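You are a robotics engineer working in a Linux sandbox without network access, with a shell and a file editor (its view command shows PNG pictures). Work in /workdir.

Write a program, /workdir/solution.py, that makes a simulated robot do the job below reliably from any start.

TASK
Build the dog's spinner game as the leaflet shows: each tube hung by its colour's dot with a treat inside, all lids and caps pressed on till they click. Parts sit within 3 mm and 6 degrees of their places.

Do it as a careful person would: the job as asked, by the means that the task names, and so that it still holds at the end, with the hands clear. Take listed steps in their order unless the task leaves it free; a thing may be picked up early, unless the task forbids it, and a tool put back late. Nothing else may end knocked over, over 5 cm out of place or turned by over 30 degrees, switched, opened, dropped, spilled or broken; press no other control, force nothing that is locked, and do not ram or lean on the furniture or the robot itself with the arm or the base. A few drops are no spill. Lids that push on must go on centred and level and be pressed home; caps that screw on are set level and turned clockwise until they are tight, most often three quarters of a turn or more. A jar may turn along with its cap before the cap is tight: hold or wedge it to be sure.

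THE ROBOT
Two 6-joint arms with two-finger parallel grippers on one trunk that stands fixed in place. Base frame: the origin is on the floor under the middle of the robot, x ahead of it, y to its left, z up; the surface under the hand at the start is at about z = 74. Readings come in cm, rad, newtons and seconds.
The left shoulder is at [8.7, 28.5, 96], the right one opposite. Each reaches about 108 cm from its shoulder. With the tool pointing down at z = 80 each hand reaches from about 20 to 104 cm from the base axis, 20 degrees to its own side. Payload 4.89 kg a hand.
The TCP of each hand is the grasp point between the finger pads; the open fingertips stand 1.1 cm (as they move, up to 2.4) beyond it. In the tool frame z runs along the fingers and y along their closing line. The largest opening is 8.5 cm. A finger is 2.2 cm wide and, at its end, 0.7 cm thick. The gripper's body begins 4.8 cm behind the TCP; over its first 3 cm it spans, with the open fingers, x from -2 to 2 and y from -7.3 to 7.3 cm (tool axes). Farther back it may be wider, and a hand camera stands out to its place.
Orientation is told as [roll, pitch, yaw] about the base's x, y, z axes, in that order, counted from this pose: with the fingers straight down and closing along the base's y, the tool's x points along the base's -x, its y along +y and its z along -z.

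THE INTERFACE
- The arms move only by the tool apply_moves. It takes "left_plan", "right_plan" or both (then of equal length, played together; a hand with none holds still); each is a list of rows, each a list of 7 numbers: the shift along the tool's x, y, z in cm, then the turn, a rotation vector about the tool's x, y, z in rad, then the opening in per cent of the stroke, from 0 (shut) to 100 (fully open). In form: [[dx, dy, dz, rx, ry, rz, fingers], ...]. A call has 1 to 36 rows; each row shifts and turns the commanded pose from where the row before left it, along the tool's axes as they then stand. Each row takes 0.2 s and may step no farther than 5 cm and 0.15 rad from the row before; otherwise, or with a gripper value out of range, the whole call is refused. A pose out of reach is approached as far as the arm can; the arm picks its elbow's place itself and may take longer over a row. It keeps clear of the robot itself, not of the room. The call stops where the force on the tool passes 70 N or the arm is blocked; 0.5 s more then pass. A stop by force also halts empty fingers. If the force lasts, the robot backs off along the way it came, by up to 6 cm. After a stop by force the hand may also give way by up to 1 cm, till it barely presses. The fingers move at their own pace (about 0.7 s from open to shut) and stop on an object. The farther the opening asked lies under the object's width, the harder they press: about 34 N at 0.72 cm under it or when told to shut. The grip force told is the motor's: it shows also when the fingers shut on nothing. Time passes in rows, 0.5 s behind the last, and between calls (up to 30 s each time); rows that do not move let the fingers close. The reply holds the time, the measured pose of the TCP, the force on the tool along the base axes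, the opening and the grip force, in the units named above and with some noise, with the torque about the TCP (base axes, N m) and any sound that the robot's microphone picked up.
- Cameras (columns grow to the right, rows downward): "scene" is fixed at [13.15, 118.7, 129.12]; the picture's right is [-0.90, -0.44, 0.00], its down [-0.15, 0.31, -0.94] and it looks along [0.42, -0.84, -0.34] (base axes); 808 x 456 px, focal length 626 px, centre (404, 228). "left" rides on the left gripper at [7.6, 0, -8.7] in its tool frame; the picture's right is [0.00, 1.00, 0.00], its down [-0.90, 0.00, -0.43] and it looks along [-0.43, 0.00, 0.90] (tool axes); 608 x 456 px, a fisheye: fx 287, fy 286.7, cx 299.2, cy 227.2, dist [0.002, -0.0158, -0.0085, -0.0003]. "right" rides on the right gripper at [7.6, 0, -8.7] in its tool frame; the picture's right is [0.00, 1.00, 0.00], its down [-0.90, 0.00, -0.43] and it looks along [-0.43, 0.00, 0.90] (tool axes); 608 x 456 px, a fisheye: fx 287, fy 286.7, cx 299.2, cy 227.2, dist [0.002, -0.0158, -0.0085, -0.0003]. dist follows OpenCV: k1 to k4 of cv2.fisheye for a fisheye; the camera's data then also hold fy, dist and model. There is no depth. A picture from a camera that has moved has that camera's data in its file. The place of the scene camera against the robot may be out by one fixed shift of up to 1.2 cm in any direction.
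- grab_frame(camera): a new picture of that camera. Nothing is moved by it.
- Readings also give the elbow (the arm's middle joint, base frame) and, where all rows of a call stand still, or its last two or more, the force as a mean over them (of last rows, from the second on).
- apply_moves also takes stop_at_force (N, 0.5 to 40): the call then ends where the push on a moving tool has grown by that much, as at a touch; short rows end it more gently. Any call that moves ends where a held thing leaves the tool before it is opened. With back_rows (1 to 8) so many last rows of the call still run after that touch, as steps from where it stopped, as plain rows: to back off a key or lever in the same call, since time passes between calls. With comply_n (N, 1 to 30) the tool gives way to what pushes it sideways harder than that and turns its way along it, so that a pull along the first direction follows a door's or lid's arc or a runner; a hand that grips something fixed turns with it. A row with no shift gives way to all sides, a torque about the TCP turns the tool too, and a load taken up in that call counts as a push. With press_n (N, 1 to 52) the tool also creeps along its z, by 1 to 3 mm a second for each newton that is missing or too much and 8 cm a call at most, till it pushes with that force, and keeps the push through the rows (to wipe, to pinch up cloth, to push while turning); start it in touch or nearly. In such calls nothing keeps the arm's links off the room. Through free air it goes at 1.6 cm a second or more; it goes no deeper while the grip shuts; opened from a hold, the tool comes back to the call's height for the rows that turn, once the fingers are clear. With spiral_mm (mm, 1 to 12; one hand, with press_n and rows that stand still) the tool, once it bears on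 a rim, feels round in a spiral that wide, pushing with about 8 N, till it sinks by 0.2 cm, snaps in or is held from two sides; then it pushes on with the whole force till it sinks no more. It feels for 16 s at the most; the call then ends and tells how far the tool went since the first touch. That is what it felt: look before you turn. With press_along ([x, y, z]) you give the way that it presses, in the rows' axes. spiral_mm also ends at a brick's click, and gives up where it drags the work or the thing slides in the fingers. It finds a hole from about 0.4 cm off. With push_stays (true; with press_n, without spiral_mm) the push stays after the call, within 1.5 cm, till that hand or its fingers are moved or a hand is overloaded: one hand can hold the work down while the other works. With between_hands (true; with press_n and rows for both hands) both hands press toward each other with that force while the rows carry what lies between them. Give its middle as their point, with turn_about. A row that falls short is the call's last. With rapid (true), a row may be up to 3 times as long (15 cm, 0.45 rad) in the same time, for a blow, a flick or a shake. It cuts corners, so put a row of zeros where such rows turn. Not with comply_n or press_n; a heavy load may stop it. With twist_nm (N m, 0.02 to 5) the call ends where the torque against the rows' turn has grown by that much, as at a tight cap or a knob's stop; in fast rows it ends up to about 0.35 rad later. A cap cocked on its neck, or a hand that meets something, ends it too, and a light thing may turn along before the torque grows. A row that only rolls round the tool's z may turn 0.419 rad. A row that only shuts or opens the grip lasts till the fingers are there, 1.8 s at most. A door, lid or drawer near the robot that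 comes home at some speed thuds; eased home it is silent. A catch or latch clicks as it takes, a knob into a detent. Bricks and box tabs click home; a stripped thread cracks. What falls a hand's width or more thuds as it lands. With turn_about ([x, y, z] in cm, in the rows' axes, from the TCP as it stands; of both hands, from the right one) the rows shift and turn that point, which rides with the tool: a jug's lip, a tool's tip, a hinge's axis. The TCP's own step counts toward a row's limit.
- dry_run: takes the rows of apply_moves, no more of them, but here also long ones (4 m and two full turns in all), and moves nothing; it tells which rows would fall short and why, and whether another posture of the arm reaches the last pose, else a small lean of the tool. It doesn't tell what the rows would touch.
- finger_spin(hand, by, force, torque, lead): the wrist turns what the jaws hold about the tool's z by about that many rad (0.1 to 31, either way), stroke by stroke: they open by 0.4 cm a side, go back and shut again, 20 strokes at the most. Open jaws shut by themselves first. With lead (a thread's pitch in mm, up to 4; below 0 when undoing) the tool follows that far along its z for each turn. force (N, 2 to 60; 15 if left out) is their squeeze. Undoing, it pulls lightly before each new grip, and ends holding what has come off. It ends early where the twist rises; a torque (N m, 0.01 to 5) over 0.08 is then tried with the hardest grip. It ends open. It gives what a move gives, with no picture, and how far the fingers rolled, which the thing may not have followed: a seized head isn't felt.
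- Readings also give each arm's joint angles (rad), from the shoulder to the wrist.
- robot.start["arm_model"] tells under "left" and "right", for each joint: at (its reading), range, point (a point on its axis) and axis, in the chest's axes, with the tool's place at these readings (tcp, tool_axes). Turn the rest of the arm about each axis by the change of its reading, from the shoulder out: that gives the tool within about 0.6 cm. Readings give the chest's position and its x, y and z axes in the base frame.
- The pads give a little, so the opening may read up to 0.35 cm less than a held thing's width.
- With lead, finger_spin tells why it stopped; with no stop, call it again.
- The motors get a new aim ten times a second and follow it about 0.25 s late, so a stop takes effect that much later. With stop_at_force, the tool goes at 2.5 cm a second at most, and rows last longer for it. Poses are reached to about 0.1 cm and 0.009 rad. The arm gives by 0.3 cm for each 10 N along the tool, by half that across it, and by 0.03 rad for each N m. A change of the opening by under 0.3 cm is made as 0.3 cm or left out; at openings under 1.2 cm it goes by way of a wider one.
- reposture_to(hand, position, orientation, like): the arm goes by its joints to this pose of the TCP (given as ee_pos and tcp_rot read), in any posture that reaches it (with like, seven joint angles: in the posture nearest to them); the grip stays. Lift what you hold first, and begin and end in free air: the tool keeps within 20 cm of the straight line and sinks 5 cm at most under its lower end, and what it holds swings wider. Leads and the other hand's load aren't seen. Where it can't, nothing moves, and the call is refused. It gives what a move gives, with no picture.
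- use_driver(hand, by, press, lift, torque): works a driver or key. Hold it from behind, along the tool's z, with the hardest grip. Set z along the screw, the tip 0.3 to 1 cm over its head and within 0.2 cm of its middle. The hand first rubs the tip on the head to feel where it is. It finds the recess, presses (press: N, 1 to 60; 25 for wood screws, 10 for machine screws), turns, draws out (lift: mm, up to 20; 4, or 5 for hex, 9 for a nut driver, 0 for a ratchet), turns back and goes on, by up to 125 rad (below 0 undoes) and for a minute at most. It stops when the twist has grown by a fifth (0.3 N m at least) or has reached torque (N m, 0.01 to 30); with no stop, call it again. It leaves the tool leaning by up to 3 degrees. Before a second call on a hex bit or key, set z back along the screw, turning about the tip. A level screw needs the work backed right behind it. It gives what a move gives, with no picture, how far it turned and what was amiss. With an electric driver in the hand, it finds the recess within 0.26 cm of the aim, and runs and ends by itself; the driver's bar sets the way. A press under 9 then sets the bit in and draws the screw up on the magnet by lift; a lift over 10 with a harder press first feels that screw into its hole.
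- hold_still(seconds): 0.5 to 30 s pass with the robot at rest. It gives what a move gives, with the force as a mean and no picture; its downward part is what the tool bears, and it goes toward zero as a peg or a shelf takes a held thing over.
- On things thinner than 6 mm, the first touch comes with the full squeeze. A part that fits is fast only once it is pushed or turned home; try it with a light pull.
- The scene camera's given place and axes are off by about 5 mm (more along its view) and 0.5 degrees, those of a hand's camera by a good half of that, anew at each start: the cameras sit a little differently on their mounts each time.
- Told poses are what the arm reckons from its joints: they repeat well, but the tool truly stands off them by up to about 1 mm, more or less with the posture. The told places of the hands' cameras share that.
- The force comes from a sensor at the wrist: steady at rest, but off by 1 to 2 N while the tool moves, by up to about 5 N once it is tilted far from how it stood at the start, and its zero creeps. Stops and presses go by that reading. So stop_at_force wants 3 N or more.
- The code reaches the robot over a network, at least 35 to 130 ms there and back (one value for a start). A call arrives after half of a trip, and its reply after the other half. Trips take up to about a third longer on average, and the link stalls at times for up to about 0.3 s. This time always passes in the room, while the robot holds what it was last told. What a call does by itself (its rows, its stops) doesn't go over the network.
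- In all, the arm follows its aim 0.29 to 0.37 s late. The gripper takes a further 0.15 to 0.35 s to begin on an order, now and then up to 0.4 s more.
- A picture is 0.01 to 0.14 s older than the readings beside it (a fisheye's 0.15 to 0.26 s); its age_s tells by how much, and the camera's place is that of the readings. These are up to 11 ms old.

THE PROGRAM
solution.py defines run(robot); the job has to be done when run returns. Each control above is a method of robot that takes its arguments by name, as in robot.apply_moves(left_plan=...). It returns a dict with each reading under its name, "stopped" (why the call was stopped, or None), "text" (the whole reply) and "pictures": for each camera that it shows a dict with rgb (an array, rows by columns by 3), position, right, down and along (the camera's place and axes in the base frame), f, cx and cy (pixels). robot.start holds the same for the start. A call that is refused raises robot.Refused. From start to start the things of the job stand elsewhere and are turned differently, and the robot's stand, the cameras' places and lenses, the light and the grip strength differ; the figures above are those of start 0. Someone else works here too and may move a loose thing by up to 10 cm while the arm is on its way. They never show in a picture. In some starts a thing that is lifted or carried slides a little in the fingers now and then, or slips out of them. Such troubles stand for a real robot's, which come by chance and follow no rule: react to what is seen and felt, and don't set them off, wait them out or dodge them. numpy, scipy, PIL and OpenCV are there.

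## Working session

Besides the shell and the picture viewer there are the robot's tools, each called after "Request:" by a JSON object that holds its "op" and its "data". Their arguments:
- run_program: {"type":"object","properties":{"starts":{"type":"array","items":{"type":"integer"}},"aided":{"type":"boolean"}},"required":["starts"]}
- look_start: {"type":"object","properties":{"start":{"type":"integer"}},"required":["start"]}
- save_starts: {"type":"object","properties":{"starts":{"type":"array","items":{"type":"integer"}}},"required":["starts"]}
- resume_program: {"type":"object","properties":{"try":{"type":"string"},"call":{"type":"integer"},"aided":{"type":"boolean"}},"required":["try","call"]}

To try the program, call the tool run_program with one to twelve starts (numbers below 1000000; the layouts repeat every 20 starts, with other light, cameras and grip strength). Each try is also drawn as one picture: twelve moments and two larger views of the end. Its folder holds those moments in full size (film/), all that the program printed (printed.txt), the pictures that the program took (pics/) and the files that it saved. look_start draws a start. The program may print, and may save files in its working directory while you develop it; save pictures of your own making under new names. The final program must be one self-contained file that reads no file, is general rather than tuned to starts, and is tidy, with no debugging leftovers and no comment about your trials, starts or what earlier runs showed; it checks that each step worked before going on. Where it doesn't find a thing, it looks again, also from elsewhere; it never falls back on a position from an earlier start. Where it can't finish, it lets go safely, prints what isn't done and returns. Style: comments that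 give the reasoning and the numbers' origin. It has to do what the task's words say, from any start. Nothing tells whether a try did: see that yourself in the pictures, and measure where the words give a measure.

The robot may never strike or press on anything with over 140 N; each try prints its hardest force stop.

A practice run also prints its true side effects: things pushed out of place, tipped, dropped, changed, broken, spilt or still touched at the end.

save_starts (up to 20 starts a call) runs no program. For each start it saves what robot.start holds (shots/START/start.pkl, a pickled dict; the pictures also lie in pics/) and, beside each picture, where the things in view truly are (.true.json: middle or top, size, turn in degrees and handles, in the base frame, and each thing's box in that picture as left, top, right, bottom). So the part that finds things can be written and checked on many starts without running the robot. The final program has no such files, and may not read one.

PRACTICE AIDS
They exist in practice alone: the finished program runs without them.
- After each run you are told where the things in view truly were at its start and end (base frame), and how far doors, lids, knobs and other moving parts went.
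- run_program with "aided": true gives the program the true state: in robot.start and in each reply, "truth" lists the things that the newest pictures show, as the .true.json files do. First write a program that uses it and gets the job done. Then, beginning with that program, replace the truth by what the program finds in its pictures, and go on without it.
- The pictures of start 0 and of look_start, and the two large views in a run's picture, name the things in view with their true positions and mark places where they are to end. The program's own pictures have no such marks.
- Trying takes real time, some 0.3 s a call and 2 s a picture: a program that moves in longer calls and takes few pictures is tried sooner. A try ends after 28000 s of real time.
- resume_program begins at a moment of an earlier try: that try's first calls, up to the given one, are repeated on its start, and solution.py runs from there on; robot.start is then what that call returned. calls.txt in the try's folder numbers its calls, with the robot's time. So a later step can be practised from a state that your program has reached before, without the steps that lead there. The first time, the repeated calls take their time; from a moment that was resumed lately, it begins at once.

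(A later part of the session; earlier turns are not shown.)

```bash
cd /workdir; cat src/a_geometry.py src/b_vision.py
```

```text
"""Builds the dog's spinner game in the leaflet's order: posts, tubes, treats, lids, caps.

Lengths are in cm, forces in N and angles in rad unless a name says otherwise. A pose is a
4 x 4 matrix. Every part is found with the hand cameras by fitting the edges of its model to
the pictures, and is measured anew by the arm that handles it just before it is touched.
"""
import contextlib
import functools
import itertools
from dataclasses import dataclass

import cv2
import numpy as np
from scipy import ndimage
from scipy.spatial import ConvexHull
from scipy.spatial.transform import Rotation

# ---------------------------------------------------------------------------- poses

DOWN = np.diag([-1.0, 1.0, -1.0])  # the tool's axes at roll = pitch = yaw = 0
UP = np.array([0.0, 0.0, 1.0])
DEG = np.pi / 180


def pose(shift=(0, 0, 0), turn=(0, 0, 0)):
    """The pose with this origin and this rotation vector."""
    T = np.eye(4)
    T[:3, :3] = Rotation.from_rotvec(turn).as_matrix()
    T[:3, 3] = shift
    return T


def level(shift, yaw):
    return pose(shift, (0, 0, yaw))


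def tool_pose(at, yaw, lean=0.0):
    """The hand turned by yaw, then leant about its closing line; lean > 0 lowers the camera."""
    T = level(at, yaw) @ pose(turn=(0, -lean, 0))
    T[:3, :3] = T[:3, :3] @ DOWN
    return T


def yaw_and_lean(T):
    """The inverse of tool_pose, for a closing line that is about level."""
    yaw = np.arctan2(-T[0, 1], T[1, 1])
    return yaw, np.arctan2(T[0, 2] * np.cos(yaw) + T[1, 2] * np.sin(yaw), -T[2, 2])


def levelled(T):
    """The nearest pose of the tool whose closing line is level."""
    return tool_pose(T[:3, 3], *yaw_and_lean(T))


def inverse(T):
    return np.linalg.inv(T)


def carry(T, points):
    return np.asarray(points, float) @ T[:3, :3].T + T[:3, 3]


def raised(T, height):
    return pose((0, 0, height)) @ T


def spun(T, angle, about):
    """The pose turned about the upright through a point."""
    return level(about, angle) @ pose(-np.asarray(about)) @ T


def heading(yaw):
    return np.array([np.cos(yaw), np.sin(yaw), 0])


def yaw_of(direction):
    return np.arctan2(direction[1], direction[0])


def wrap(angle, period=2 * np.pi):
    return (angle + period / 2) % period - period / 2


def unit(v):
    return v / (np.linalg.norm(v, axis=-1, keepdims=True) + 1e-12)


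def angle_between(a, b):
    return np.arccos(np.clip(a @ b, -1, 1))


def grid(*axes):
    """All combinations of the axes' values, one in each row."""
    return np.stack(np.meshgrid(*axes, indexing='ij'), -1).reshape(-1, len(axes))


# ---------------------------------------------------------------------------- shapes


def box(x, y, z):
    return grid(x, y, z).astype(float)


def circle(radius, z, count=48):
    a = np.arange(count) * 2 * np.pi / count
    return np.stack([radius * np.cos(a), radius * np.sin(a), z + 0 * a], -1)


def lathe(*profile, count=48):
    """The corners of a round solid from its (radius, z) outline."""
    return np.vstack([circle(radius, z, count) for radius, z in profile])


def rectangle(half_x, half_y, z):
    return np.array([[-half_x, -half_y, z], [half_x, -half_y, z], [half_x, half_y, z], [-half_x, half_y, z]])


class Solid:
    """A convex body, given by its corners."""

    def __init__(self, corners):
        self.corners = np.asarray(corners, float)
        self.hull = ConvexHull(self.corners)
        self.planes = np.unique(self.hull.equations.round(6), axis=0)

    def distance(self, points):
        """How far points lie outside the farthest face; below 0 inside."""
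        return (points @ self.planes[:, :3].T + self.planes[:, 3]).max(-1)

    def hides(self, points, eye, margin):
        """Whether the solid, grown by margin, cuts the line from each point to the eye."""
        start = points @ self.planes[:, :3].T + self.planes[:, 3] - margin
        end = self.planes[:, :3] @ eye + self.planes[:, 3] - margin
        crossing = start / (start - end + 1e-12)
        enters = np.where(start > 0, np.where(end > 0, 1, crossing), 0).max(1)
        leaves = np.where((start <= 0) & (end > 0), crossing, 1).min(1)
        return enters < leaves

    def edges(self):
        """Each edge's two ends and the normals of its two faces."""
        normals = self.hull.equations[:, :3]
        for face, others in enumerate(self.hull.neighbors):
            for k, other in enumerate(others):
                if other > face and normals[face] @ normals[other] < 0.99999:
                    a, b = self.corners[np.delete(self.hull.simplices[face], k)]
                    yield a, b, normals[face], normals[other]


def along(a, b, spacing):
    count = max(1, round(np.linalg.norm(b - a) / spacing))
    return a + ((np.arange(count) + 0.5) / count)[:, None] * (b - a)


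class Shape:
    """A union of solids, with closed outlines (hole rims, dots) that show from above or from below."""

    def __init__(self, solids, above=(), below=(), spacing=0.2):
        self.solids = [Solid(corners) for corners in solids]
        self.corners = np.vstack([solid.corners for solid in self.solids])
        self.low, self.high = self.corners.min(0), self.corners.max(0)
        self.centre = (self.low + self.high) / 2
        self.radius = np.linalg.norm(self.corners - self.centre, axis=1).max()
        rows = []
        for solid in self.solids:
            for a, b, n1, n2 in solid.edges():
                points = along(a, b, spacing)
                for other in self.solids:  # where two solids meet flush, no edge shows
                    if other is not solid:
                        points = points[other.distance(points) > 0.01]
                rows += [[p, unit(b - a), n1, n2] for p in points]
        for mark, normal in [(mark, UP) for mark in above] + [(mark, -UP) for mark in below]:
            for a, b in zip(mark, np.roll(mark, -1, 0)):
                rows += [[p, unit(b - a), normal, normal] for p in along(a, b, spacing)]
        self.points, self.tangents, self.n1, self.n2 = np.array(rows).transpose(1, 0, 2)
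        self.in_hollow = self.solids[0].distance(self.points) < -0.1

    def outline(self, eye):
        """Points and tangents of the lines that show from the eye (in the shape's own axes)."""
        ray = eye - self.points
        front1, front2 = (self.n1 * ray).sum(1) > 0, (self.n2 * ray).sum(1) > 0
        bend = (self.n1 * self.n2).sum(1)
        rounded = (bend > 0.8) & (bend < 1)  # a facet of a round face shows only as a silhouette
        shown = (front1 != front2) | (front1 & ~rounded)
        tangents = np.where(rounded[:, None], unit(np.cross(self.n1 + self.n2, ray)), self.tangents)[shown]
        points = self.points[shown]
        clear = ~self.hides(points, eye, -0.03) | self.in_hollow[shown]
        return points[clear], tangents[clear]

    def hides(self, points, eye, margin):
        ray = eye - points
        nearest = np.clip(((self.centre - points) * ray).sum(1) / (ray * ray).sum(1), 0, 1)
        near = np.linalg.norm(points + nearest[:, None] * ray - self.centre, axis=1) < self.radius + 0.5
        hidden = np.zeros(len(points), bool)
        if near.any():
            hidden[near] = np.any([solid.hides(points[near], eye, margin) for solid in self.solids], 0)
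        return hidden


# The game's parts, measured in close pictures. Each origin is the middle of the underside.
# The board's x runs along its slots; posts, tubes and caps are placed with their x along it.
BOARD_TOP = 2.6
SLOT_FLOOR = 1.0
SLOT_X = (-11.7, -3.9, 3.9, 11.7)
DOT_X = (-7.8, 0.0, 7.8)
DOT_Y = -4.6
POST_TOP = 11.2
FORK_FLOOR = 9.0
TUBE_TOP = 9.2
PIN_Z, PIN_RADIUS = 6.0, 0.4
TREAT_RADIUS = 1.1
SKIRT = 1.0  # how far a lid or a cap reaches down over what it closes
SKIRT_RADIUS = 2.2  # inside a lid, 1 mm clear of the tube
# Tubes and lids look round, but to the jaws they have twelve flats, with a corner on their x axis.
FACET = 30 * DEG


def post_solids():
    """Two prongs of full length, their tips bevelled by 1.5 mm, and the web between them."""
    outline = [(0.5, 0), (2.0, 0), (2.1, 0.1), (2.1, POST_TOP - 0.15), (1.95, POST_TOP),
               (0.65, POST_TOP), (0.5, POST_TOP - 0.15)]
    prong = np.array([(x, y, z) for x in (-0.9, 0.9) for y, z in outline])
    return [prong, prong * [1, -1, 1], box((-0.9, 0.9), (-0.5, 0.5), (0, FORK_FLOOR))]


def cap_solid():
    """A box of 2.5 x 4.9 x 1.7 with its upper edges rounded by 2 mm."""
    rounding = [rectangle(1.05 + 0.2 * np.cos(a), 2.25 + 0.2 * np.cos(a), 1.5 + 0.2 * np.sin(a))
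                for a in np.linspace(0, np.pi / 2, 4)]
    return np.vstack([rectangle(1.25, 2.45, 0)] + rounding)


def tube_solids():
    """The tube, and on either side a hub and a pin."""
    stubs = [lathe((radius, 1.9 * side), (radius, reach * side), count=24)[:, [2, 0, 1]] + [0, 0, PIN_Z]
             for side in (1, -1) for radius, reach in ((0.7, 2.95), (PIN_RADIUS, 3.8))]
    return [lathe((2.1, 0), (2.1, TUBE_TOP))] + stubs


SHAPES = {
    'board': Shape([box((-16, 16), (-7, 7), (0, BOARD_TOP))],
                   [rectangle(0.93, 2.13, BOARD_TOP) + [x, 0, 0] for x in SLOT_X]
                   + [circle(1.19, BOARD_TOP, 20) + [x, DOT_Y, 0] for x in DOT_X], spacing=0.5),
    'post': Shape(post_solids()),
    'tube': Shape(tube_solids(), [circle(1.8, TUBE_TOP)]),
    'treat': Shape([lathe(*[(TREAT_RADIUS * np.sin(a), TREAT_RADIUS * (1 - np.cos(a)))
                            for a in np.linspace(0.1, np.pi - 0.1, 16)], count=32)]),
    'lid': Shape([lathe((2.45, 0), (2.45, 1.4))], [circle(1.2, 1.4, 36)],
                 [circle(SKIRT_RADIUS, 0), circle(1.2, SKIRT, 36)]),
    'cap': Shape([cap_solid()], below=[rectangle(1.0, 2.2, 0)]),
}


def resting(kind, turn):
    """The pose of a part that is turned so and lies on the plane z = 0, its middle over the origin."""
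    shape, T = SHAPES[kind], pose(turn=turn)
    return pose((*-carry(T, shape.centre)[:2], -carry(T, shape.corners)[:, 2].min())) @ T


# How a part can come to rest: as it is laid out, or turned about its x or y by so many degrees.
# 76 and 104 are for one end propped up on the board or on a small part.
RESTS = {kind: [resting(kind, (x * DEG, y * DEG, 0)) for x, y in [(0, 0)] + turns] for kind, turns in {
    'post': [(0, 90), (90, 0), (0, 76), (0, 104)],
    'tube': [(90, 0), (76, 0), (104, 0)],
    'treat': [],
    'lid': [(180, 0), (90, 0)],
    'cap': [(180, 0), (90, 0), (0, 90)],
}.items()}

# ---------------------------------------------------------------------------- the hand

STROKE = 8.53
RELEASE_GAP = 0.55  # between each finger and a part that it has let go
CAMERA = (7.6, 0, -8.7)


def fingertip(opening):
    """How far the fingertips stand beyond the TCP: each swings on a 5.75 cm link as it closes."""
    return 1.1 + np.sqrt(5.75 ** 2 - (3.7 - (STROKE - opening) / 2) ** 2) - 4.4


def hand_solids(opening):
    """The fingers' pads and links and the gripper's body, in the tool's axes."""
    tip, y = fingertip(opening), opening / 2
    pad = np.vstack([box((-1.1, 1.1), (y, y + 0.75), [tip]), box((-1.1, 1.1), (y, y + 1.35), [tip - 3.75])])
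    links = np.vstack([box((-1.95, 1.95), (y + 0.1, y + 1.5), [tip - 3.6]),
                       box((-1.4, 1.4), [y + 3.1], [tip - 5.1]),
                       box((-1.95, 1.95), (0.7, max(y + 3.1, 5.5)), [-6.5])])
    body = [box((-2, 2), (-3.75, 3.75), (-5.2, -7)), lathe((3.75, -6.8), (3.75, -14), count=16)]
    return [pad, pad * [1, -1, 1], links, links * [1, -1, 1]] + body


# ---------------------------------------------------------------------------- pictures


class View:
    """One picture of a hand camera, with where that hand and its fingers stood."""

    def __init__(self, picture, arm):
        self.arm, self.tool = arm, arm.measured()
        # The camera's told place is off by a shift that is fixed in the base frame. The mean of how
        # it stands to the told TCP gives that shift, and then the TCP at the moment of the picture.
        arm.offsets.append(picture['position'] - carry(self.tool, CAMERA))
        position = picture['position'] - np.mean(arm.offsets, 0)
        self.tool[:3, 3] = position - self.tool[:3, :3] @ CAMERA
        self.fingers = [Solid(corners) for corners in hand_solids(arm.opening())]
        self.rgb = np.asarray(picture['rgb'])
        self.focal = np.array([picture['f'], picture['fy']])
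        self.centre = np.array([picture['cx'], picture['cy']])
        self.dist = picture['dist']
        axes = np.column_stack([picture['right'], picture['down'], picture['along']])
        self.told = pose(position, Rotation.from_matrix(axes).as_rotvec())

    def camera(self):
        return self.told @ pose(self.arm.mount[:3], self.arm.mount[3:])

    def pixels(self, points):
        """OpenCV's fisheye model, for points in the camera's axes."""
        r = np.hypot(points[..., 0], points[..., 1]) + 1e-9
        theta = np.arctan2(r, points[..., 2])
        t2, k = np.minimum(theta, 1.3) ** 2, self.dist
        bent = theta * (1 + t2 * (k[0] + t2 * (k[1] + t2 * (k[2] + t2 * k[3]))))
        return points[..., :2] * (bent / r)[..., None] * self.focal + self.centre

    def project(self, points):
        return self.pixels(carry(inverse(self.camera()), points))

    def framed(self, uv):
        """Within the picture and the lens's circle, which is about one focal length in radius."""
        return ((uv[..., 1] > 3) & (uv[..., 1] < self.rgb.shape[0] - 4)
                & (np.linalg.norm((uv - self.centre) / self.focal, axis=-1) < 0.97))

    def shows(self, points, others):
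        """Which points (base frame) are in the picture, behind neither a finger nor another part."""
        eye = self.camera()[:3, 3]
        shown = self.framed(self.project(points))
        to_tool = inverse(self.tool)
        for solid in self.fingers:
            shown &= ~solid.hides(carry(to_tool, points), carry(to_tool, eye), 0.05)
        for shape, T in others:
            shown &= ~shape.hides(carry(inverse(T), points), carry(inverse(T), eye), 0.1)
        return shown

    def colours(self, uv):
        uv = np.asarray(uv, np.float32)
        return cv2.remap(self.rgb.astype(np.float32), uv[..., 0], uv[..., 1], cv2.INTER_CUBIC)


def visible_outline(shape, in_camera, view, others):
    """The pixels of the shape's outline that show, their normals, and their points on the shape."""
    points, tangents = shape.outline(inverse(in_camera)[:3, 3])
    shown = view.shows(carry(view.camera() @ in_camera, points), others)
    points, tangents = points[shown], tangents[shown]
    uv = view.pixels(carry(in_camera, points))
    return uv, unit(view.pixels(carry(in_camera, points + 0.01 * tangents)) - uv)[:, ::-1] * [1, -1], points


STEP = 0.25  # pixels between the samples across an edge


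def edge_strength(view, uv, normals, reach):
    """The change of colour per pixel along each normal, every STEP from -reach to reach."""
    across = np.arange(-reach - 3, reach + 3 + STEP / 2, STEP)
    tangents = normals[:, ::-1] * [1, -1]
    line = uv[:, None] + across[:, None] * normals[:, None]
    colours = np.mean([view.colours(line + k * tangents[:, None]) for k in (-1, 0, 1)], 0)
    slope = ndimage.gaussian_filter1d(colours, 0.7 / STEP, axis=1, order=1) / STEP
    trim = round(3 / STEP)
    return np.linalg.norm(slope, axis=-1)[:, trim:-trim]


EDGE_FLOOR = 4.0  # grey levels per pixel; the cameras' grain stays below this


def nearest_edges(strength, expected, window):
    """For each profile, the offset (pixels) of its best peak near the expected one, or NaN."""
    offsets = (np.arange(strength.shape[1]) - (strength.shape[1] - 1) / 2)[1:-1] * STEP
    left, mid, right = strength[:, :-2], strength[:, 1:-1], strength[:, 2:]
    miss = (offsets - expected[:, None]) / window
    peaks = (mid > left) & (mid >= right) & (mid > EDGE_FLOOR) & (abs(miss) < 1)
    best = (peaks * np.sqrt(mid) * np.exp(-miss ** 2)).argmax(1)
    rows = np.arange(len(best))
    a, b, c = left[rows, best], mid[rows, best], right[rows, best]
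    return np.where(peaks[rows, best], offsets[best] + STEP * (a - c) / (2 * (a - 2 * b + c) - 1e-9), np.nan)


def best_offset(strength, slopes, spread):
    """The change of parameters within +-spread that lays the most model points on edges.

    Trying the whole range keeps the fit from settling on a nearby parallel edge or a shadow.
    """
    score = ndimage.gaussian_filter1d(strength / (strength + 4 * EDGE_FLOOR), 0.6 / STEP, axis=1)
    rows, last = np.arange(len(score))[:, None], score.shape[1] - 1
    random = np.random.default_rng(0)
    leaders = np.zeros((1, len(spread)))
    for scale in (1, 0.3, 0.1):
        tries = leaders[random.integers(len(leaders), size=1500)]
        tries = np.vstack([leaders, tries + random.uniform(-scale, scale, tries.shape) * spread])
        index = np.clip(np.rint(slopes @ tries.T / STEP + last / 2), 0, last).astype(int)
        leaders = tries[np.argsort(-score[rows, index].mean(0))[:8]]
    return leaders[0]


def align(shape, views, placed, spread, others=(), stiff=1.0):
    """Fits parameters so that the shape's outline lies on the edges in the views.

    placed(parameters, view) gives the shape's pose in the view's camera axes. The parameters
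    start at 0 and are sought within about +-spread. Gives them, and the share of the visible
    outline that lies on an edge in each view (NaN where too little of it shows).
    """
    spread = np.asarray(spread, float)
    d = np.zeros(len(spread))
    for search, window in ((1, 2.0), (0.3, 1.5), (0, 1.2)):
        strengths, slopes = [], []
        for view in views:
            uv, normals, points = visible_outline(shape, placed(d, view), view, others)
            slopes.append(np.column_stack([
                ((view.pixels(carry(placed(d + 1e-4 * e, view), points)) - uv) * normals).sum(1) / 1e-4
                for e in np.eye(len(d))]))
            strengths.append((view, uv, normals))
        counts = [len(s) for s in slopes]
        slopes = np.vstack(slopes)
        if len(slopes) < 12:
            return d, np.full(len(views), np.nan)
        reach = int(min(40, search * np.linalg.norm(slopes * spread, axis=1).max())) + 3
        strength = np.vstack([edge_strength(view, uv, normals, reach) for view, uv, normals in strengths if len(uv)])
        few = slice(None, None, 1 + len(slopes) // 500)
        change = best_offset(strength[few], slopes[few], search * spread) if search else 0 * d
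        found = nearest_edges(strength, slopes @ change, window)
        J, r = slopes[np.isfinite(found)], found[np.isfinite(found)]
        # Neighbouring points err alike, so each counts as if it were good to only 2 pixels.
        prior = np.diag((2.0 * stiff / spread) ** 2)
        for _ in range(6):
            weight = 1 / (1 + ((r - J @ change) / (window / 3)) ** 2)
            change = np.linalg.solve(J.T * weight @ J + prior, J.T * weight @ r - prior @ d)
        d = d + change
    on_edge = np.split(abs(found - slopes @ change) < 0.8, np.cumsum(counts)[:-1])
    return d, np.array([hits.mean() if len(hits) >= 12 else np.nan for hits in on_edge])


def fit(shape, T, views, spread, others=(), about=None, stiff=1.0):
    """The pose near T that fits the views, and the mean share of its outline that was found.

    spread is how far it may be off: three shifts and three turns in the axes of the pose
    `about` (the shape's own if left out); 0 holds that one fixed.
    """
    about = T if about is None else about
    free = np.flatnonzero(spread)
    rest = inverse(about) @ T

    def moved(d):
        change = np.zeros(6)
        change[free] = d
        return about @ pose(change[:3], change[3:]) @ rest

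    to_camera = {view: inverse(view.camera()) for view in views}
    d, support = align(shape, views, lambda d, view: to_camera[view] @ moved(d), np.array(spread)[free], others, stiff)
    return moved(d), np.nanmean(support) if np.isfinite(support).any() else np.nan


def calibrate(arm, views, T, others):
    """Finds how the arm's camera sits on its mount from views of the board; gives the board's pose."""
    def moved(d):
        return T @ level(d[:3], d[3])

    def placed(d, view):
        mount = arm.mount + d[4:]
        return inverse(view.told @ pose(mount[:3], mount[3:])) @ moved(d)

    # The cameras' told places are off by about 3 mm (more along the view) and 0.3 degrees.
    spread = [0.3, 0.3, 0.15, 0.015, 0.3, 0.3, 0.8, 0.008, 0.008, 0.008]
    d, support = align(SHAPES['board'], views, placed, spread, others)
    arm.mount = arm.mount + d[4:]
    return moved(d), np.nanmean(support)
```

```bash
cd /workdir; cat src/c_finding.py src/d_arm.py
```

```text
# ---------------------------------------------------------------------------- finding things

UNSEEN, GREY, WHITE, BROWN, RED, YELLOW, BLUE, GREEN, OTHER = range(9)
CELL = 0.4
# The part of the room that the arms can reach with the hand pointing down.
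XS, YS = np.arange(28, 108, CELL), np.arange(-72, 64, CELL)


def tints(rgb):
    """ln(red / green) and ln(blue / green): unlike brightness, these hardly change with shade."""
    logs = np.log(np.maximum(rgb, 0) + 6.0)
    return logs[..., [0, 2]] - logs[..., [1]]


def table_tint(views, table):
    """One camera's colour cast: the commonest tint in front of the robot is the grey table's."""
    points = grid(np.arange(45, 86), np.arange(-40, 31), [table])
    found = np.vstack([tints(view.colours(view.project(points)[None])[0][view.shows(points, ())]) for view in views])
    counts, u, v = np.histogram2d(*found.T, bins=120, range=[(-0.6, 0.6)] * 2)
    i, j = np.unravel_index(ndimage.gaussian_filter(counts, 3).argmax(), counts.shape)
    return np.array([u[i], v[j]]) + 0.005


@functools.lru_cache(maxsize=64)
def colour_classes(view):
    """Each pixel's class. The limits lie midway between the tints measured on the things."""
    rgb = cv2.GaussianBlur(view.rgb.astype(np.float32), (0, 0), 0.7)
    u, v = np.moveaxis(tints(rgb) - view.arm.cast, -1, 0)
    u = np.where(rgb[..., 0] > 248, np.maximum(u, 0.06), u)  # a clipped channel reads too low
    v = np.where(rgb[..., 2] > 248, np.maximum(v, 0), v)
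    green = np.ascontiguousarray(view.rgb[..., 1])
    neutral = (abs(u) < 0.1) & (abs(v) < 0.14)
    bright = rgb[..., 1] > 1.17 * cv2.medianBlur(green, 81)  # against the table around it
    classes = np.select(
        [u > 0.62, (v < -0.68) & (u > -0.2), (u < -0.15) & (v > 0.15), (u < -0.25) & (v < -0.15),
         neutral & bright, neutral, (u > 0.05) & (v < -0.12)],
        [RED, YELLOW, BLUE, GREEN, WHITE, GREY, BROWN], OTHER).astype(np.uint8)
    for solid in view.fingers:
        edges = np.vstack([np.linspace(a, b, 8) for a, b, _, _ in solid.edges()])
        corners = cv2.convexHull(view.project(carry(view.tool, edges)).astype(np.int32))
        cv2.fillConvexPoly(classes, corners, UNSEEN)
    pixels = grid(*map(np.arange, classes.shape))[:, ::-1]
    classes[~view.framed(pixels).reshape(classes.shape)] = UNSEEN
    return classes


def sample(image, uv):
    uv = np.asarray(uv, np.float32)
    return cv2.remap(image, uv[..., 0], uv[..., 1], cv2.INTER_NEAREST)


def shifted(layer, offset):
    """The map whose value at each cell is the layer's at that cell plus the offset."""
    M = np.array([[1, 0, -offset[1] / CELL], [0, 1, -offset[0] / CELL]])
    return cv2.warpAffine(layer, M, layer.shape[::-1])


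# Points that lie within each part, where every picture must show its colour, and points just
# beside it, which many pictures see past. A lid's sides are as dark as the table; its top counts.
PROBES = {
    'board': (grid(np.linspace(-15, 15, 9), (-6, 3.5, 6), [2.5]),
              np.vstack([grid(np.linspace(-15, 15, 9), (-8.5, 8.5), [2.5]), grid((-17.5, 17.5), (-5, 0, 5), [2.5])])),
    'post': (grid((-0.6, 0.6), (-1.7, 1.7), (1, 4, 7, 10.5)),
             np.vstack([grid((-1.7, 1.7), (-1.5, 1.5), (1, 7, 10.5)), grid([0], (-2.9, 2.9), (1, 7, 10.5))])),
    'tube': (np.vstack([lathe((1.6, 1), (1.6, 4), (1.6, 8.5), count=6), grid((-2.6, -2.3, 2.3, 2.6), [0], [6])]),
             np.vstack([lathe((3, 1), (3, 8.5), count=6), grid([0], (-2.6, 2.6), [6])])),
    'treat': (np.vstack([circle(0.6, 1, 6), [[0, 0, 1]]]), circle(1.9, 1, 8)),
    'lid': (circle(1.8, 1.5, 12), np.vstack([circle(3.3, 1.5, 8), circle(0.4, 1.5, 4)])),
    'cap': (grid((-0.8, 0.8), (-2, 0, 2), (0.5, 1.5)),
            np.vstack([grid((-2, 2), (-1.8, 0, 1.8), [1.5]), grid((-0.6, 0.6), (-3.2, 3.2), [1.5])])),
}


def is_round(kind, T):
    """Whether a part in this pose looks the same when it is turned about the upright."""
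    return kind == 'treat' or kind == 'lid' and abs(T[2, 2]) > 0.9


def within(kind, T):
    """The points that show the colour of a part in this pose. Of a fallen lid only what faces up is bright."""
    if kind != 'lid' or T[2, 2] > 0.9:
        return carry(T, PROBES[kind][0])
    skirt = carry(T, lathe((2.33, 0.05), (2.33, 0.7), (2.33, 1.35), count=24))
    return skirt[skirt[:, 2] > skirt[:, 2].max() - 0.5]


def beside(kind, rest):
    """The points just beside a part that rests so."""
    if abs(rest[2, 2]) > 0.9:
        return carry(rest, PROBES[kind][1])
    x, y, z = carry(rest, SHAPES[kind].corners).max(0)
    ring = rectangle(x + 0.9, y + 0.9, z)
    return np.vstack([along(ring[k - 1], ring[k], 3) for k in range(4)])


def hollowness(kind, T, views):
    """By what share the middle of a flat-lying lid or cap is darker than its rim: it is shaded if the open side is up."""
    rim = circle(2.32, 0, 24) if kind == 'lid' else grid((-1.12, 1.12), np.linspace(-2, 2, 9), [0])
    face = T @ pose((0, 0, SHAPES[kind].high[2] * (T[2, 2] > 0)))
    middle, rim = (np.array([np.median(view.colours(view.project(carry(face, points))[None])[..., 1]) for view in views])
                   for points in (rim * (0.75 if kind == 'lid' else 0.5), rim))
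    return 1 - np.median(middle / rim)


def turned_to_pins(T, views, others):
    """The tube's pose, turned about its axis to where its hubs and pins show best."""
    def score(turn):
        tried = T @ level((0, 0, 0), turn)
        strengths = [0.0]
        for view in views:
            in_camera = inverse(view.camera()) @ tried
            uv, normals, points = visible_outline(SHAPES['tube'], in_camera, view, others)
            stubs = abs(points[:, 0]) > 2.2
            if stubs.any():
                strengths.extend(edge_strength(view, uv[stubs], normals[stubs], 0.5).max(1))
        return np.mean(np.sqrt(strengths))

    return T @ level((0, 0, 0), max(np.arange(-90, 90, 5) * DEG, key=score))


def covered(things, margin):
    """The cells that lie under these shapes or within the margin of them."""
    cells = grid(XS, YS)
    mask = np.zeros(len(cells), bool)
    for shape, T in things:
        outline = ConvexHull(carry(T, shape.corners)[:, :2]).equations
        near = np.linalg.norm(cells - T[:2, 3], axis=1) < 2 * shape.radius + margin
        mask[near] |= (cells[near] @ outline[:, :2].T + outline[:, 2]).max(1) < margin
    return mask.reshape(len(XS), len(YS))


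class Survey:
    """Pictures from all over the table, merged into level maps of what colour is where."""

    def __init__(self, views, table):
        self.views, self.table = views, table
        self.classes = {view: colour_classes(view) for view in views}
        self.layers = {}

    def cell_pixels(self, view, height):
        return view.project(grid(XS, YS, [self.table + height])).reshape(len(XS), len(YS), 2)

    def share(self, colour, height):
        """For each cell at this height, the share of the pictures that show the colour there."""
        height = round(height * 2) / 2
        if height not in self.layers:
            self.layers[height] = np.array([sample(self.classes[view], self.cell_pixels(view, height))
                                            for view in self.views])
        layer = self.layers[height]
        return ((layer == colour).sum(0) / ((layer != UNSEEN).sum(0) + 0.3)).astype(np.float32)

    def table_top(self):
        """The cells of the table: the hull of the grey patches over 100 cm2, and a 2 cm wooden rim."""
        patches, _ = ndimage.label(ndimage.binary_opening(self.share(GREY, 0) > 0.5, iterations=2))
        cells = np.argwhere((patches > 0) & (np.bincount(patches.ravel())[patches] * CELL ** 2 > 100))
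        top = np.zeros(patches.shape, np.uint8)
        cv2.fillConvexPoly(top, cv2.convexHull(cells[:, ::-1].astype(np.int32)), 1)
        return ndimage.binary_dilation(top, iterations=round(2 / CELL))

    def clutter(self):
        """Cells where hardly a picture shows the table or its rim: something stands there."""
        bare = self.share(GREY, 0) + self.share(BROWN, 0)
        return ndimage.binary_opening(bare < 0.15) & self.table_top()

    def candidates(self, kind, colour, rest, area, count):
        """The likeliest poses of a part that lies in the area in the way that `rest` gives."""
        if not area.any():
            return []
        inside, outside = within(kind, rest), beside(kind, rest)
        weighted = [(p, 1 / len(inside)) for p in inside] + [(p, -0.8 / len(outside)) for p in outside]
        shares = {z: self.share(colour, z) for z in {p[2] for p, _ in weighted}}
        yaws = np.arange(0, 1 if is_round(kind, rest) else 180, 5 if kind == 'board' else 10) * DEG
        if abs(rest[2, 2]) < 0.9:
            yaws = np.concatenate([yaws, yaws + np.pi])
        scores = np.array([sum(weight * shifted(shares[p[2]], carry(level((0, 0, 0), yaw), p))
                               for p, weight in weighted) for yaw in yaws])
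        best = scores.max(0) * area
        peaks = np.argwhere((best == ndimage.maximum_filter(best, 7)) & (best > 0.2))
        peaks = sorted(peaks, key=lambda cell: -best[tuple(cell)])[:count]
        return [level((XS[i], YS[j], self.table), yaws[scores[:, i, j].argmax()]) @ rest for i, j in peaks]

    def nearest_views(self, kind, T, others):
        """The four nearest pictures that show most of a part in this pose."""
        points = within(kind, T)
        views = [view for view in self.views if view.shows(points, others).mean() > 0.6]
        return sorted(views, key=lambda view: np.linalg.norm(view.camera()[:3, 3] - points.mean(0)))[:4]

    def saw_closely(self, point):
        """Whether two pictures show the point from within 27 cm; a sweep's are taken from 38 cm and more."""
        return sum(np.linalg.norm(view.camera()[:3, 3] - point) < 27 and view.shows(point[None], ())[0]
                   for view in self.views) >= 2

    def judge(self, kind, colour, T, others):
        """Fits a candidate to its nearest pictures. Gives its pose and a grade from 0 to 1."""
        shape, views = SHAPES[kind], self.nearest_views(kind, T, others)
        if not views:
            return T, 0.0

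        def refit(T, spread):
            return fit(shape, T, views, spread, others, about=level(carry(T, shape.centre), 0))

        T, support = refit(T, (0.6, 0.6, 0, 0, 0, 0 if is_round(kind, T) else 0.4 / shape.radius + 0.05))
        if kind == 'tube' and support > 0.4:
            T, support = refit(turned_to_pins(T, views, others), (0.3, 0.3, 0, 0, 0, 0.05))
        if T[2, 2] < 0.9 and support > 0.25:  # what has fallen may lie askew on something
            askew, better = refit(T, (0.3, 0.3, 0.6, 0.15, 0.15, 0.05 * (not is_round(kind, T))))
            if better > support + 0.08:
                T, support = askew, better
        points = within(kind, T)
        seen = np.concatenate([sample(self.classes[view], view.project(points)[None])[0][view.shows(points, others)]
                               for view in views] + [[OTHER]])
        return T, np.nan_to_num(support) * np.mean(seen == colour)

    def is_wrong_way_up(self, kind, T, others):
        """A lid's or a cap's outline fits either way up; only its shading tells."""
        views = self.nearest_views(kind, T, others)[:3]
        return kind in ('lid', 'cap') and abs(T[2, 2]) > 0.9 and views and (hollowness(kind, T, views) > 0.15) != (T[2, 2] < 0)

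    def search(self, kind, colour, places, count, others):
        """Poses and grades of parts that lie apart, the best first. places holds (rest, area) pairs."""
        shape, tried, found = SHAPES[kind], [], []
        for rest, area in places:
            for T in self.candidates(kind, colour, rest, area, count):
                turns = (0, np.pi) if abs(T[2, 2]) < 0.9 else (0,)  # the colours don't tell its ends apart
                tried += [self.judge(kind, colour, spun(T, turn, carry(T, shape.centre)), others) for turn in turns]
        for T, grade in sorted(tried, key=lambda entry: -entry[1]):
            if len(places) > 1 and self.is_wrong_way_up(kind, T, others):
                continue
            points = np.vstack([within(kind, T), carry(T, shape.centre)])
            if all(Solid(carry(U, shape.corners)).distance(points).min() > 0.2 for U, _ in found):
                found.append((T, grade))
        return found

    def wall(self, board):
        """The x of the card stands' foot: a long step from grey to white behind the board."""
        layers = []
        for view in self.views:
            uv = self.cell_pixels(view, 0)
            neutral = np.isin(sample(self.classes[view], uv), (GREY, WHITE))
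            shade = np.where(neutral, np.log(view.colours(uv)[..., 1].clip(1)), np.nan)
            layers.append((shade[3:] - shade[:-3]).clip(-0.3, 0.3)[:, abs(YS - board[1, 3]) < 40])
        layers = np.array(layers)
        step = (np.nansum(layers, 0) / np.isfinite(layers).sum(0).clip(1)).mean(1) * (XS[3:] > board[0, 3] + 7)
        return XS[step.argmax() + 1] if step.max() > 0.05 else XS[-1]


# ---------------------------------------------------------------------------- the arms


class Setback(Exception):
    """A step did not work or something is not where it was. The table is looked over anew."""


class Arm:
    """One arm. The robot's rows are relative, so this keeps track of the pose that it aims at."""

    def __init__(self, robot, name):
        self.robot, self.name = robot, name
        self.side = 1 if name == 'left' else -1
        self.readings = robot.start
        self.aim = self.measured()
        self.asked = self.opening()
        self.heard = ''
        self.offsets = []  # for each picture, how the camera's told place stood to the told TCP
        self.mount = np.zeros(6)  # how the camera stands off its told pose
        self.cast = None  # the camera's colour cast
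        self.load = self.load_pose = None  # the part in the fingers, and its pose in the tool's axes
        self.taken_from = self.taken_width = None  # the load's pose and the opening when it was taken
        self.base = np.array(robot.start['arm_model'][name]['point'][0]) + robot.start['chest position']

    def measured(self):
        T = pose(self.readings[self.name + '_ee_pos'])
        T[:3, :3] = Rotation.from_euler('xyz', self.readings[self.name + '_tcp_rot']).as_matrix() @ DOWN
        return T

    def opening(self):
        return self.readings[self.name + '_opening']

    def squeeze(self):
        return self.readings[self.name + '_grip_force']

    def force(self):
        return np.array(self.readings.get(self.name + '_mean force', self.readings[self.name + '_ft_force']))

    def look(self):
        return View(self.robot.grab_frame(camera=self.name)['pictures'][self.name], self)

    def take(self, part):
        self.taken_from, self.taken_width = part.pose, self.opening()
        self.load, self.load_pose = part, inverse(self.measured()) @ part.pose

    def holds(self):
        return self.taken_width > 1 and abs(self.opening() - self.taken_width) < 0.3 and self.squeeze() > 0.5

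    def carried(self):
        """Points on the load, in the tool's axes."""
        return carry(self.load_pose, self.load.shape.corners) if self.load else np.zeros((0, 3))

    def tool_for(self, goal):
        """The tool's pose that brings the load to the goal, with the closing line level."""
        T = levelled(goal @ inverse(self.load_pose))
        end = (0, 0, PIN_Z if self.load.kind == 'tube' else 0)  # the end that has to go in
        return pose(carry(goal, end) - carry(T @ self.load_pose, end)) @ T

    def release(self):
        """Opens the fingers just clear of the load, and gives that part."""
        part, self.load = self.load, None
        part.pose = self.measured() @ self.load_pose
        self.move(opening=self.taken_width + 2 * RELEASE_GAP)
        return part

    # The lengths below are those of robot.start['arm_model']: the wrist's centre lies 24.2 behind
    # the TCP, 13.3 beside the arm's plane and 10 beyond the forearm; the two long links make 81.7.

    def bearing(self, T):
        """The direction of the arm's plane, and the wrist's centre as seen from the shoulder."""
        wrist = T[:3, 3] - 24.2 * T[:3, 2] - self.base
        aside = np.arcsin(min(1, 13.3 / np.hypot(*wrist[:2])))
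        return np.arctan2(wrist[1], wrist[0]) + self.side * aside, wrist

    def wrist_joints(self, T):
        """The centres of the wrist's three housings, from the hand back to the forearm."""
        bearing, wrist = self.bearing(T)
        normal = heading(bearing + np.pi / 2)
        middle = wrist - 10 * unit(np.cross(T[:3, 2], normal))
        return self.base + [wrist, middle, middle - (wrist @ normal) * normal]

    def slack(self, T):
        """By how many cm the arm could stretch farther in this pose; below 0 if it can't take it."""
        wrist, middle, forearm = self.wrist_joints(T)
        if angle_between(T[:3, 0], unit(middle - wrist)) > 163 * DEG:  # the last joint ends at 175
            return -1.0
        return 80.5 - np.linalg.norm(forearm - self.base)

    def body(self, T, *openings):
        """Points on the hand, at these openings, and on the wrist."""
        hand = carry(T, np.vstack([hand_points(round(opening, 1)) for opening in openings]))
        return np.vstack([hand, *(self.wrist_joints(T)[:, None] + HOUSING)])

    def between(self, start, goal, step):
        """Poses along a straight line. The hand turns the way round that its last joint allows."""
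        ends = []
        for T in (start, goal):
            (yaw, lean), bearing = yaw_and_lean(T), self.bearing(T)[0]
            ends.append(np.array([*T[:3, 3], bearing + wrap(yaw - bearing), lean]))
        change = ends[1] - ends[0]
        count = int(np.ceil(max(np.linalg.norm(change[:3]) / step, np.linalg.norm(change[3:]) / 0.12, 1)))
        inner = [ends[0] + change * k / count for k in range(1, count)]
        return [tool_pose(p[:3], p[3], p[4]) for p in inner] + [goal]

    def move(self, *goals, opening=None, step=4.0, touch=None):
        """Goes through the poses. Gives why it stopped early, or None.

        With touch, it goes slowly and stops where the push on the tool has grown by that much.
        """
        if opening is not None:
            self.asked = float(np.clip(opening, 0, STROKE))
        poses = [self.aim]
        for goal in goals:
            poses += self.between(poses[-1], goal, step)
        poses += [poses[-1]] * 2  # the arm follows 0.35 s late; two still rows let it arrive
        options = {'stop_at_force': touch} if touch else {}
        self.heard = ''
        for first in range(0, len(poses) - 1, 36):
            stretch = poses[first:first + 37]
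            steps = [inverse(a) @ b for a, b in zip(stretch, stretch[1:])]
            rows = [np.round([*T[:3, 3], *Rotation.from_matrix(T[:3, :3]).as_rotvec(), 100 * self.asked / STROKE], 6)
                    .tolist() for T in steps]
            self.readings = self.robot.apply_moves(**{self.name + '_plan': rows}, **options)
            self.heard += str(self.readings.get('heard') or '')
            self.aim = stretch[-1]
            stopped = self.readings['stopped']
            if stopped:
                self.aim = self.measured()
                if 'left the tool' in stopped and not self.load:  # the empty fingers only came off something
                    return self.move(*goals[-1:], step=step, touch=touch)
                return stopped
        return None

    def feel_in(self):
        """Feels round in a spiral, pressing straight down, until the load sinks into its seat."""
        still = [0.0] * 6 + [100 * self.asked / STROKE]
        self.readings = self.robot.apply_moves(**{self.name + '_plan': [still] * 2}, press_n=10, spiral_mm=5,
                                               press_along=(-self.aim[2, :3]).round(6).tolist())
        self.heard = str(self.readings.get('heard') or '')
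        self.aim = self.measured()

    def go(self, *goals, **how):
        """A move through free air that has to arrive."""
        stopped = self.move(*goals, **how)
        miss = inverse(self.aim) @ self.measured()
        # Poses are reached to 1 mm and 0.009 rad; beyond that it is the tracked aim that is off.
        if np.linalg.norm(miss[:3, 3]) > 0.15 or Rotation.from_matrix(miss[:3, :3]).magnitude() > 0.012:
            self.aim = self.measured()
        if stopped or np.linalg.norm(miss[:3, 3]) > 1.5:
            raise Setback(f'the {self.name} arm did not arrive: {stopped}')


# ---------------------------------------------------------------------------- free space

FINE = 0.2
MARGINS = (0.2, 0.4, 0.8, 1.4, 2.2)
STAND_HEIGHT, STAND_SLOPE = 27.0, 5.3  # the steeper card stand's top is 5 cm behind its foot
CLUTTER_HEIGHT = 2.5  # the other kits' pieces on the table are about 2 cm high
HOUSING = lathe((2, -5.7), (4.2, -4.2), (6, 0), count=16)  # the lower half of a ball round a wrist joint


@functools.lru_cache(maxsize=None)
def hand_points(opening):
    """Points on the fingers, the gripper, its camera and the wrist, in the tool's axes."""
    behind = [box((3, 9.6), (-2.2, 2.2), (-7.2, -12.5)), lathe((4.5, -14), (5.5, -29), count=12)]
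    points = []
    for k, corners in enumerate(hand_solids(opening) + behind):
        faces = corners[ConvexHull(corners).simplices]
        points += [corners] + [along(face[i - 1], face[i], 0.5 if k < 2 else 1.5) for face in faces for i in range(3)]
    return np.unique(np.vstack(points).round(2), axis=0)


class Room:
    """A map of how high things stand. What is clear of it at one height is clear straight above."""

    def __init__(self, things, clutter, wall, table):
        self.table = table
        size = (round(len(YS) * CELL / FINE), round(len(XS) * CELL / FINE))
        heights = CLUTTER_HEIGHT * cv2.resize(clutter.astype(np.float32), size)
        x = XS[0] + FINE * np.arange(size[1])
        heights = np.maximum(heights, ((x - wall + 0.5) * STAND_SLOPE).clip(0, STAND_HEIGHT)[:, None]).astype(np.float32)
        solids = [carry(T, solid.corners) for shape, T in things for solid in shape.solids]
        for corners in solids:
            footprint = np.zeros(heights.shape, np.float32)
            outline = cv2.convexHull(np.column_stack(self.cells(corners, heights.shape)[::-1]).astype(np.int32))
            cv2.fillConvexPoly(footprint, outline, float(corners[:, 2].max() - table))
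            heights = np.maximum(heights, footprint)
        disks = [cv2.getStructuringElement(cv2.MORPH_ELLIPSE, (2 * round(m / FINE) + 1,) * 2) for m in MARGINS]
        self.heights = np.array([cv2.dilate(heights, disk) for disk in disks])

    @staticmethod
    def cells(points, shape):
        cells = np.rint((points[:, :2] - [XS[0], YS[0]]) / FINE).astype(int)
        return cells[:, 0].clip(0, shape[0] - 1), cells[:, 1].clip(0, shape[1] - 1)

    def clearance(self, points):
        """How many of the MARGINS the points keep from everything; 0 if they touch."""
        i, j = self.cells(points, self.heights.shape[1:])
        return int((points[:, 2] - self.table > self.heights[:, i, j] + 0.15).all(1).sum())
```

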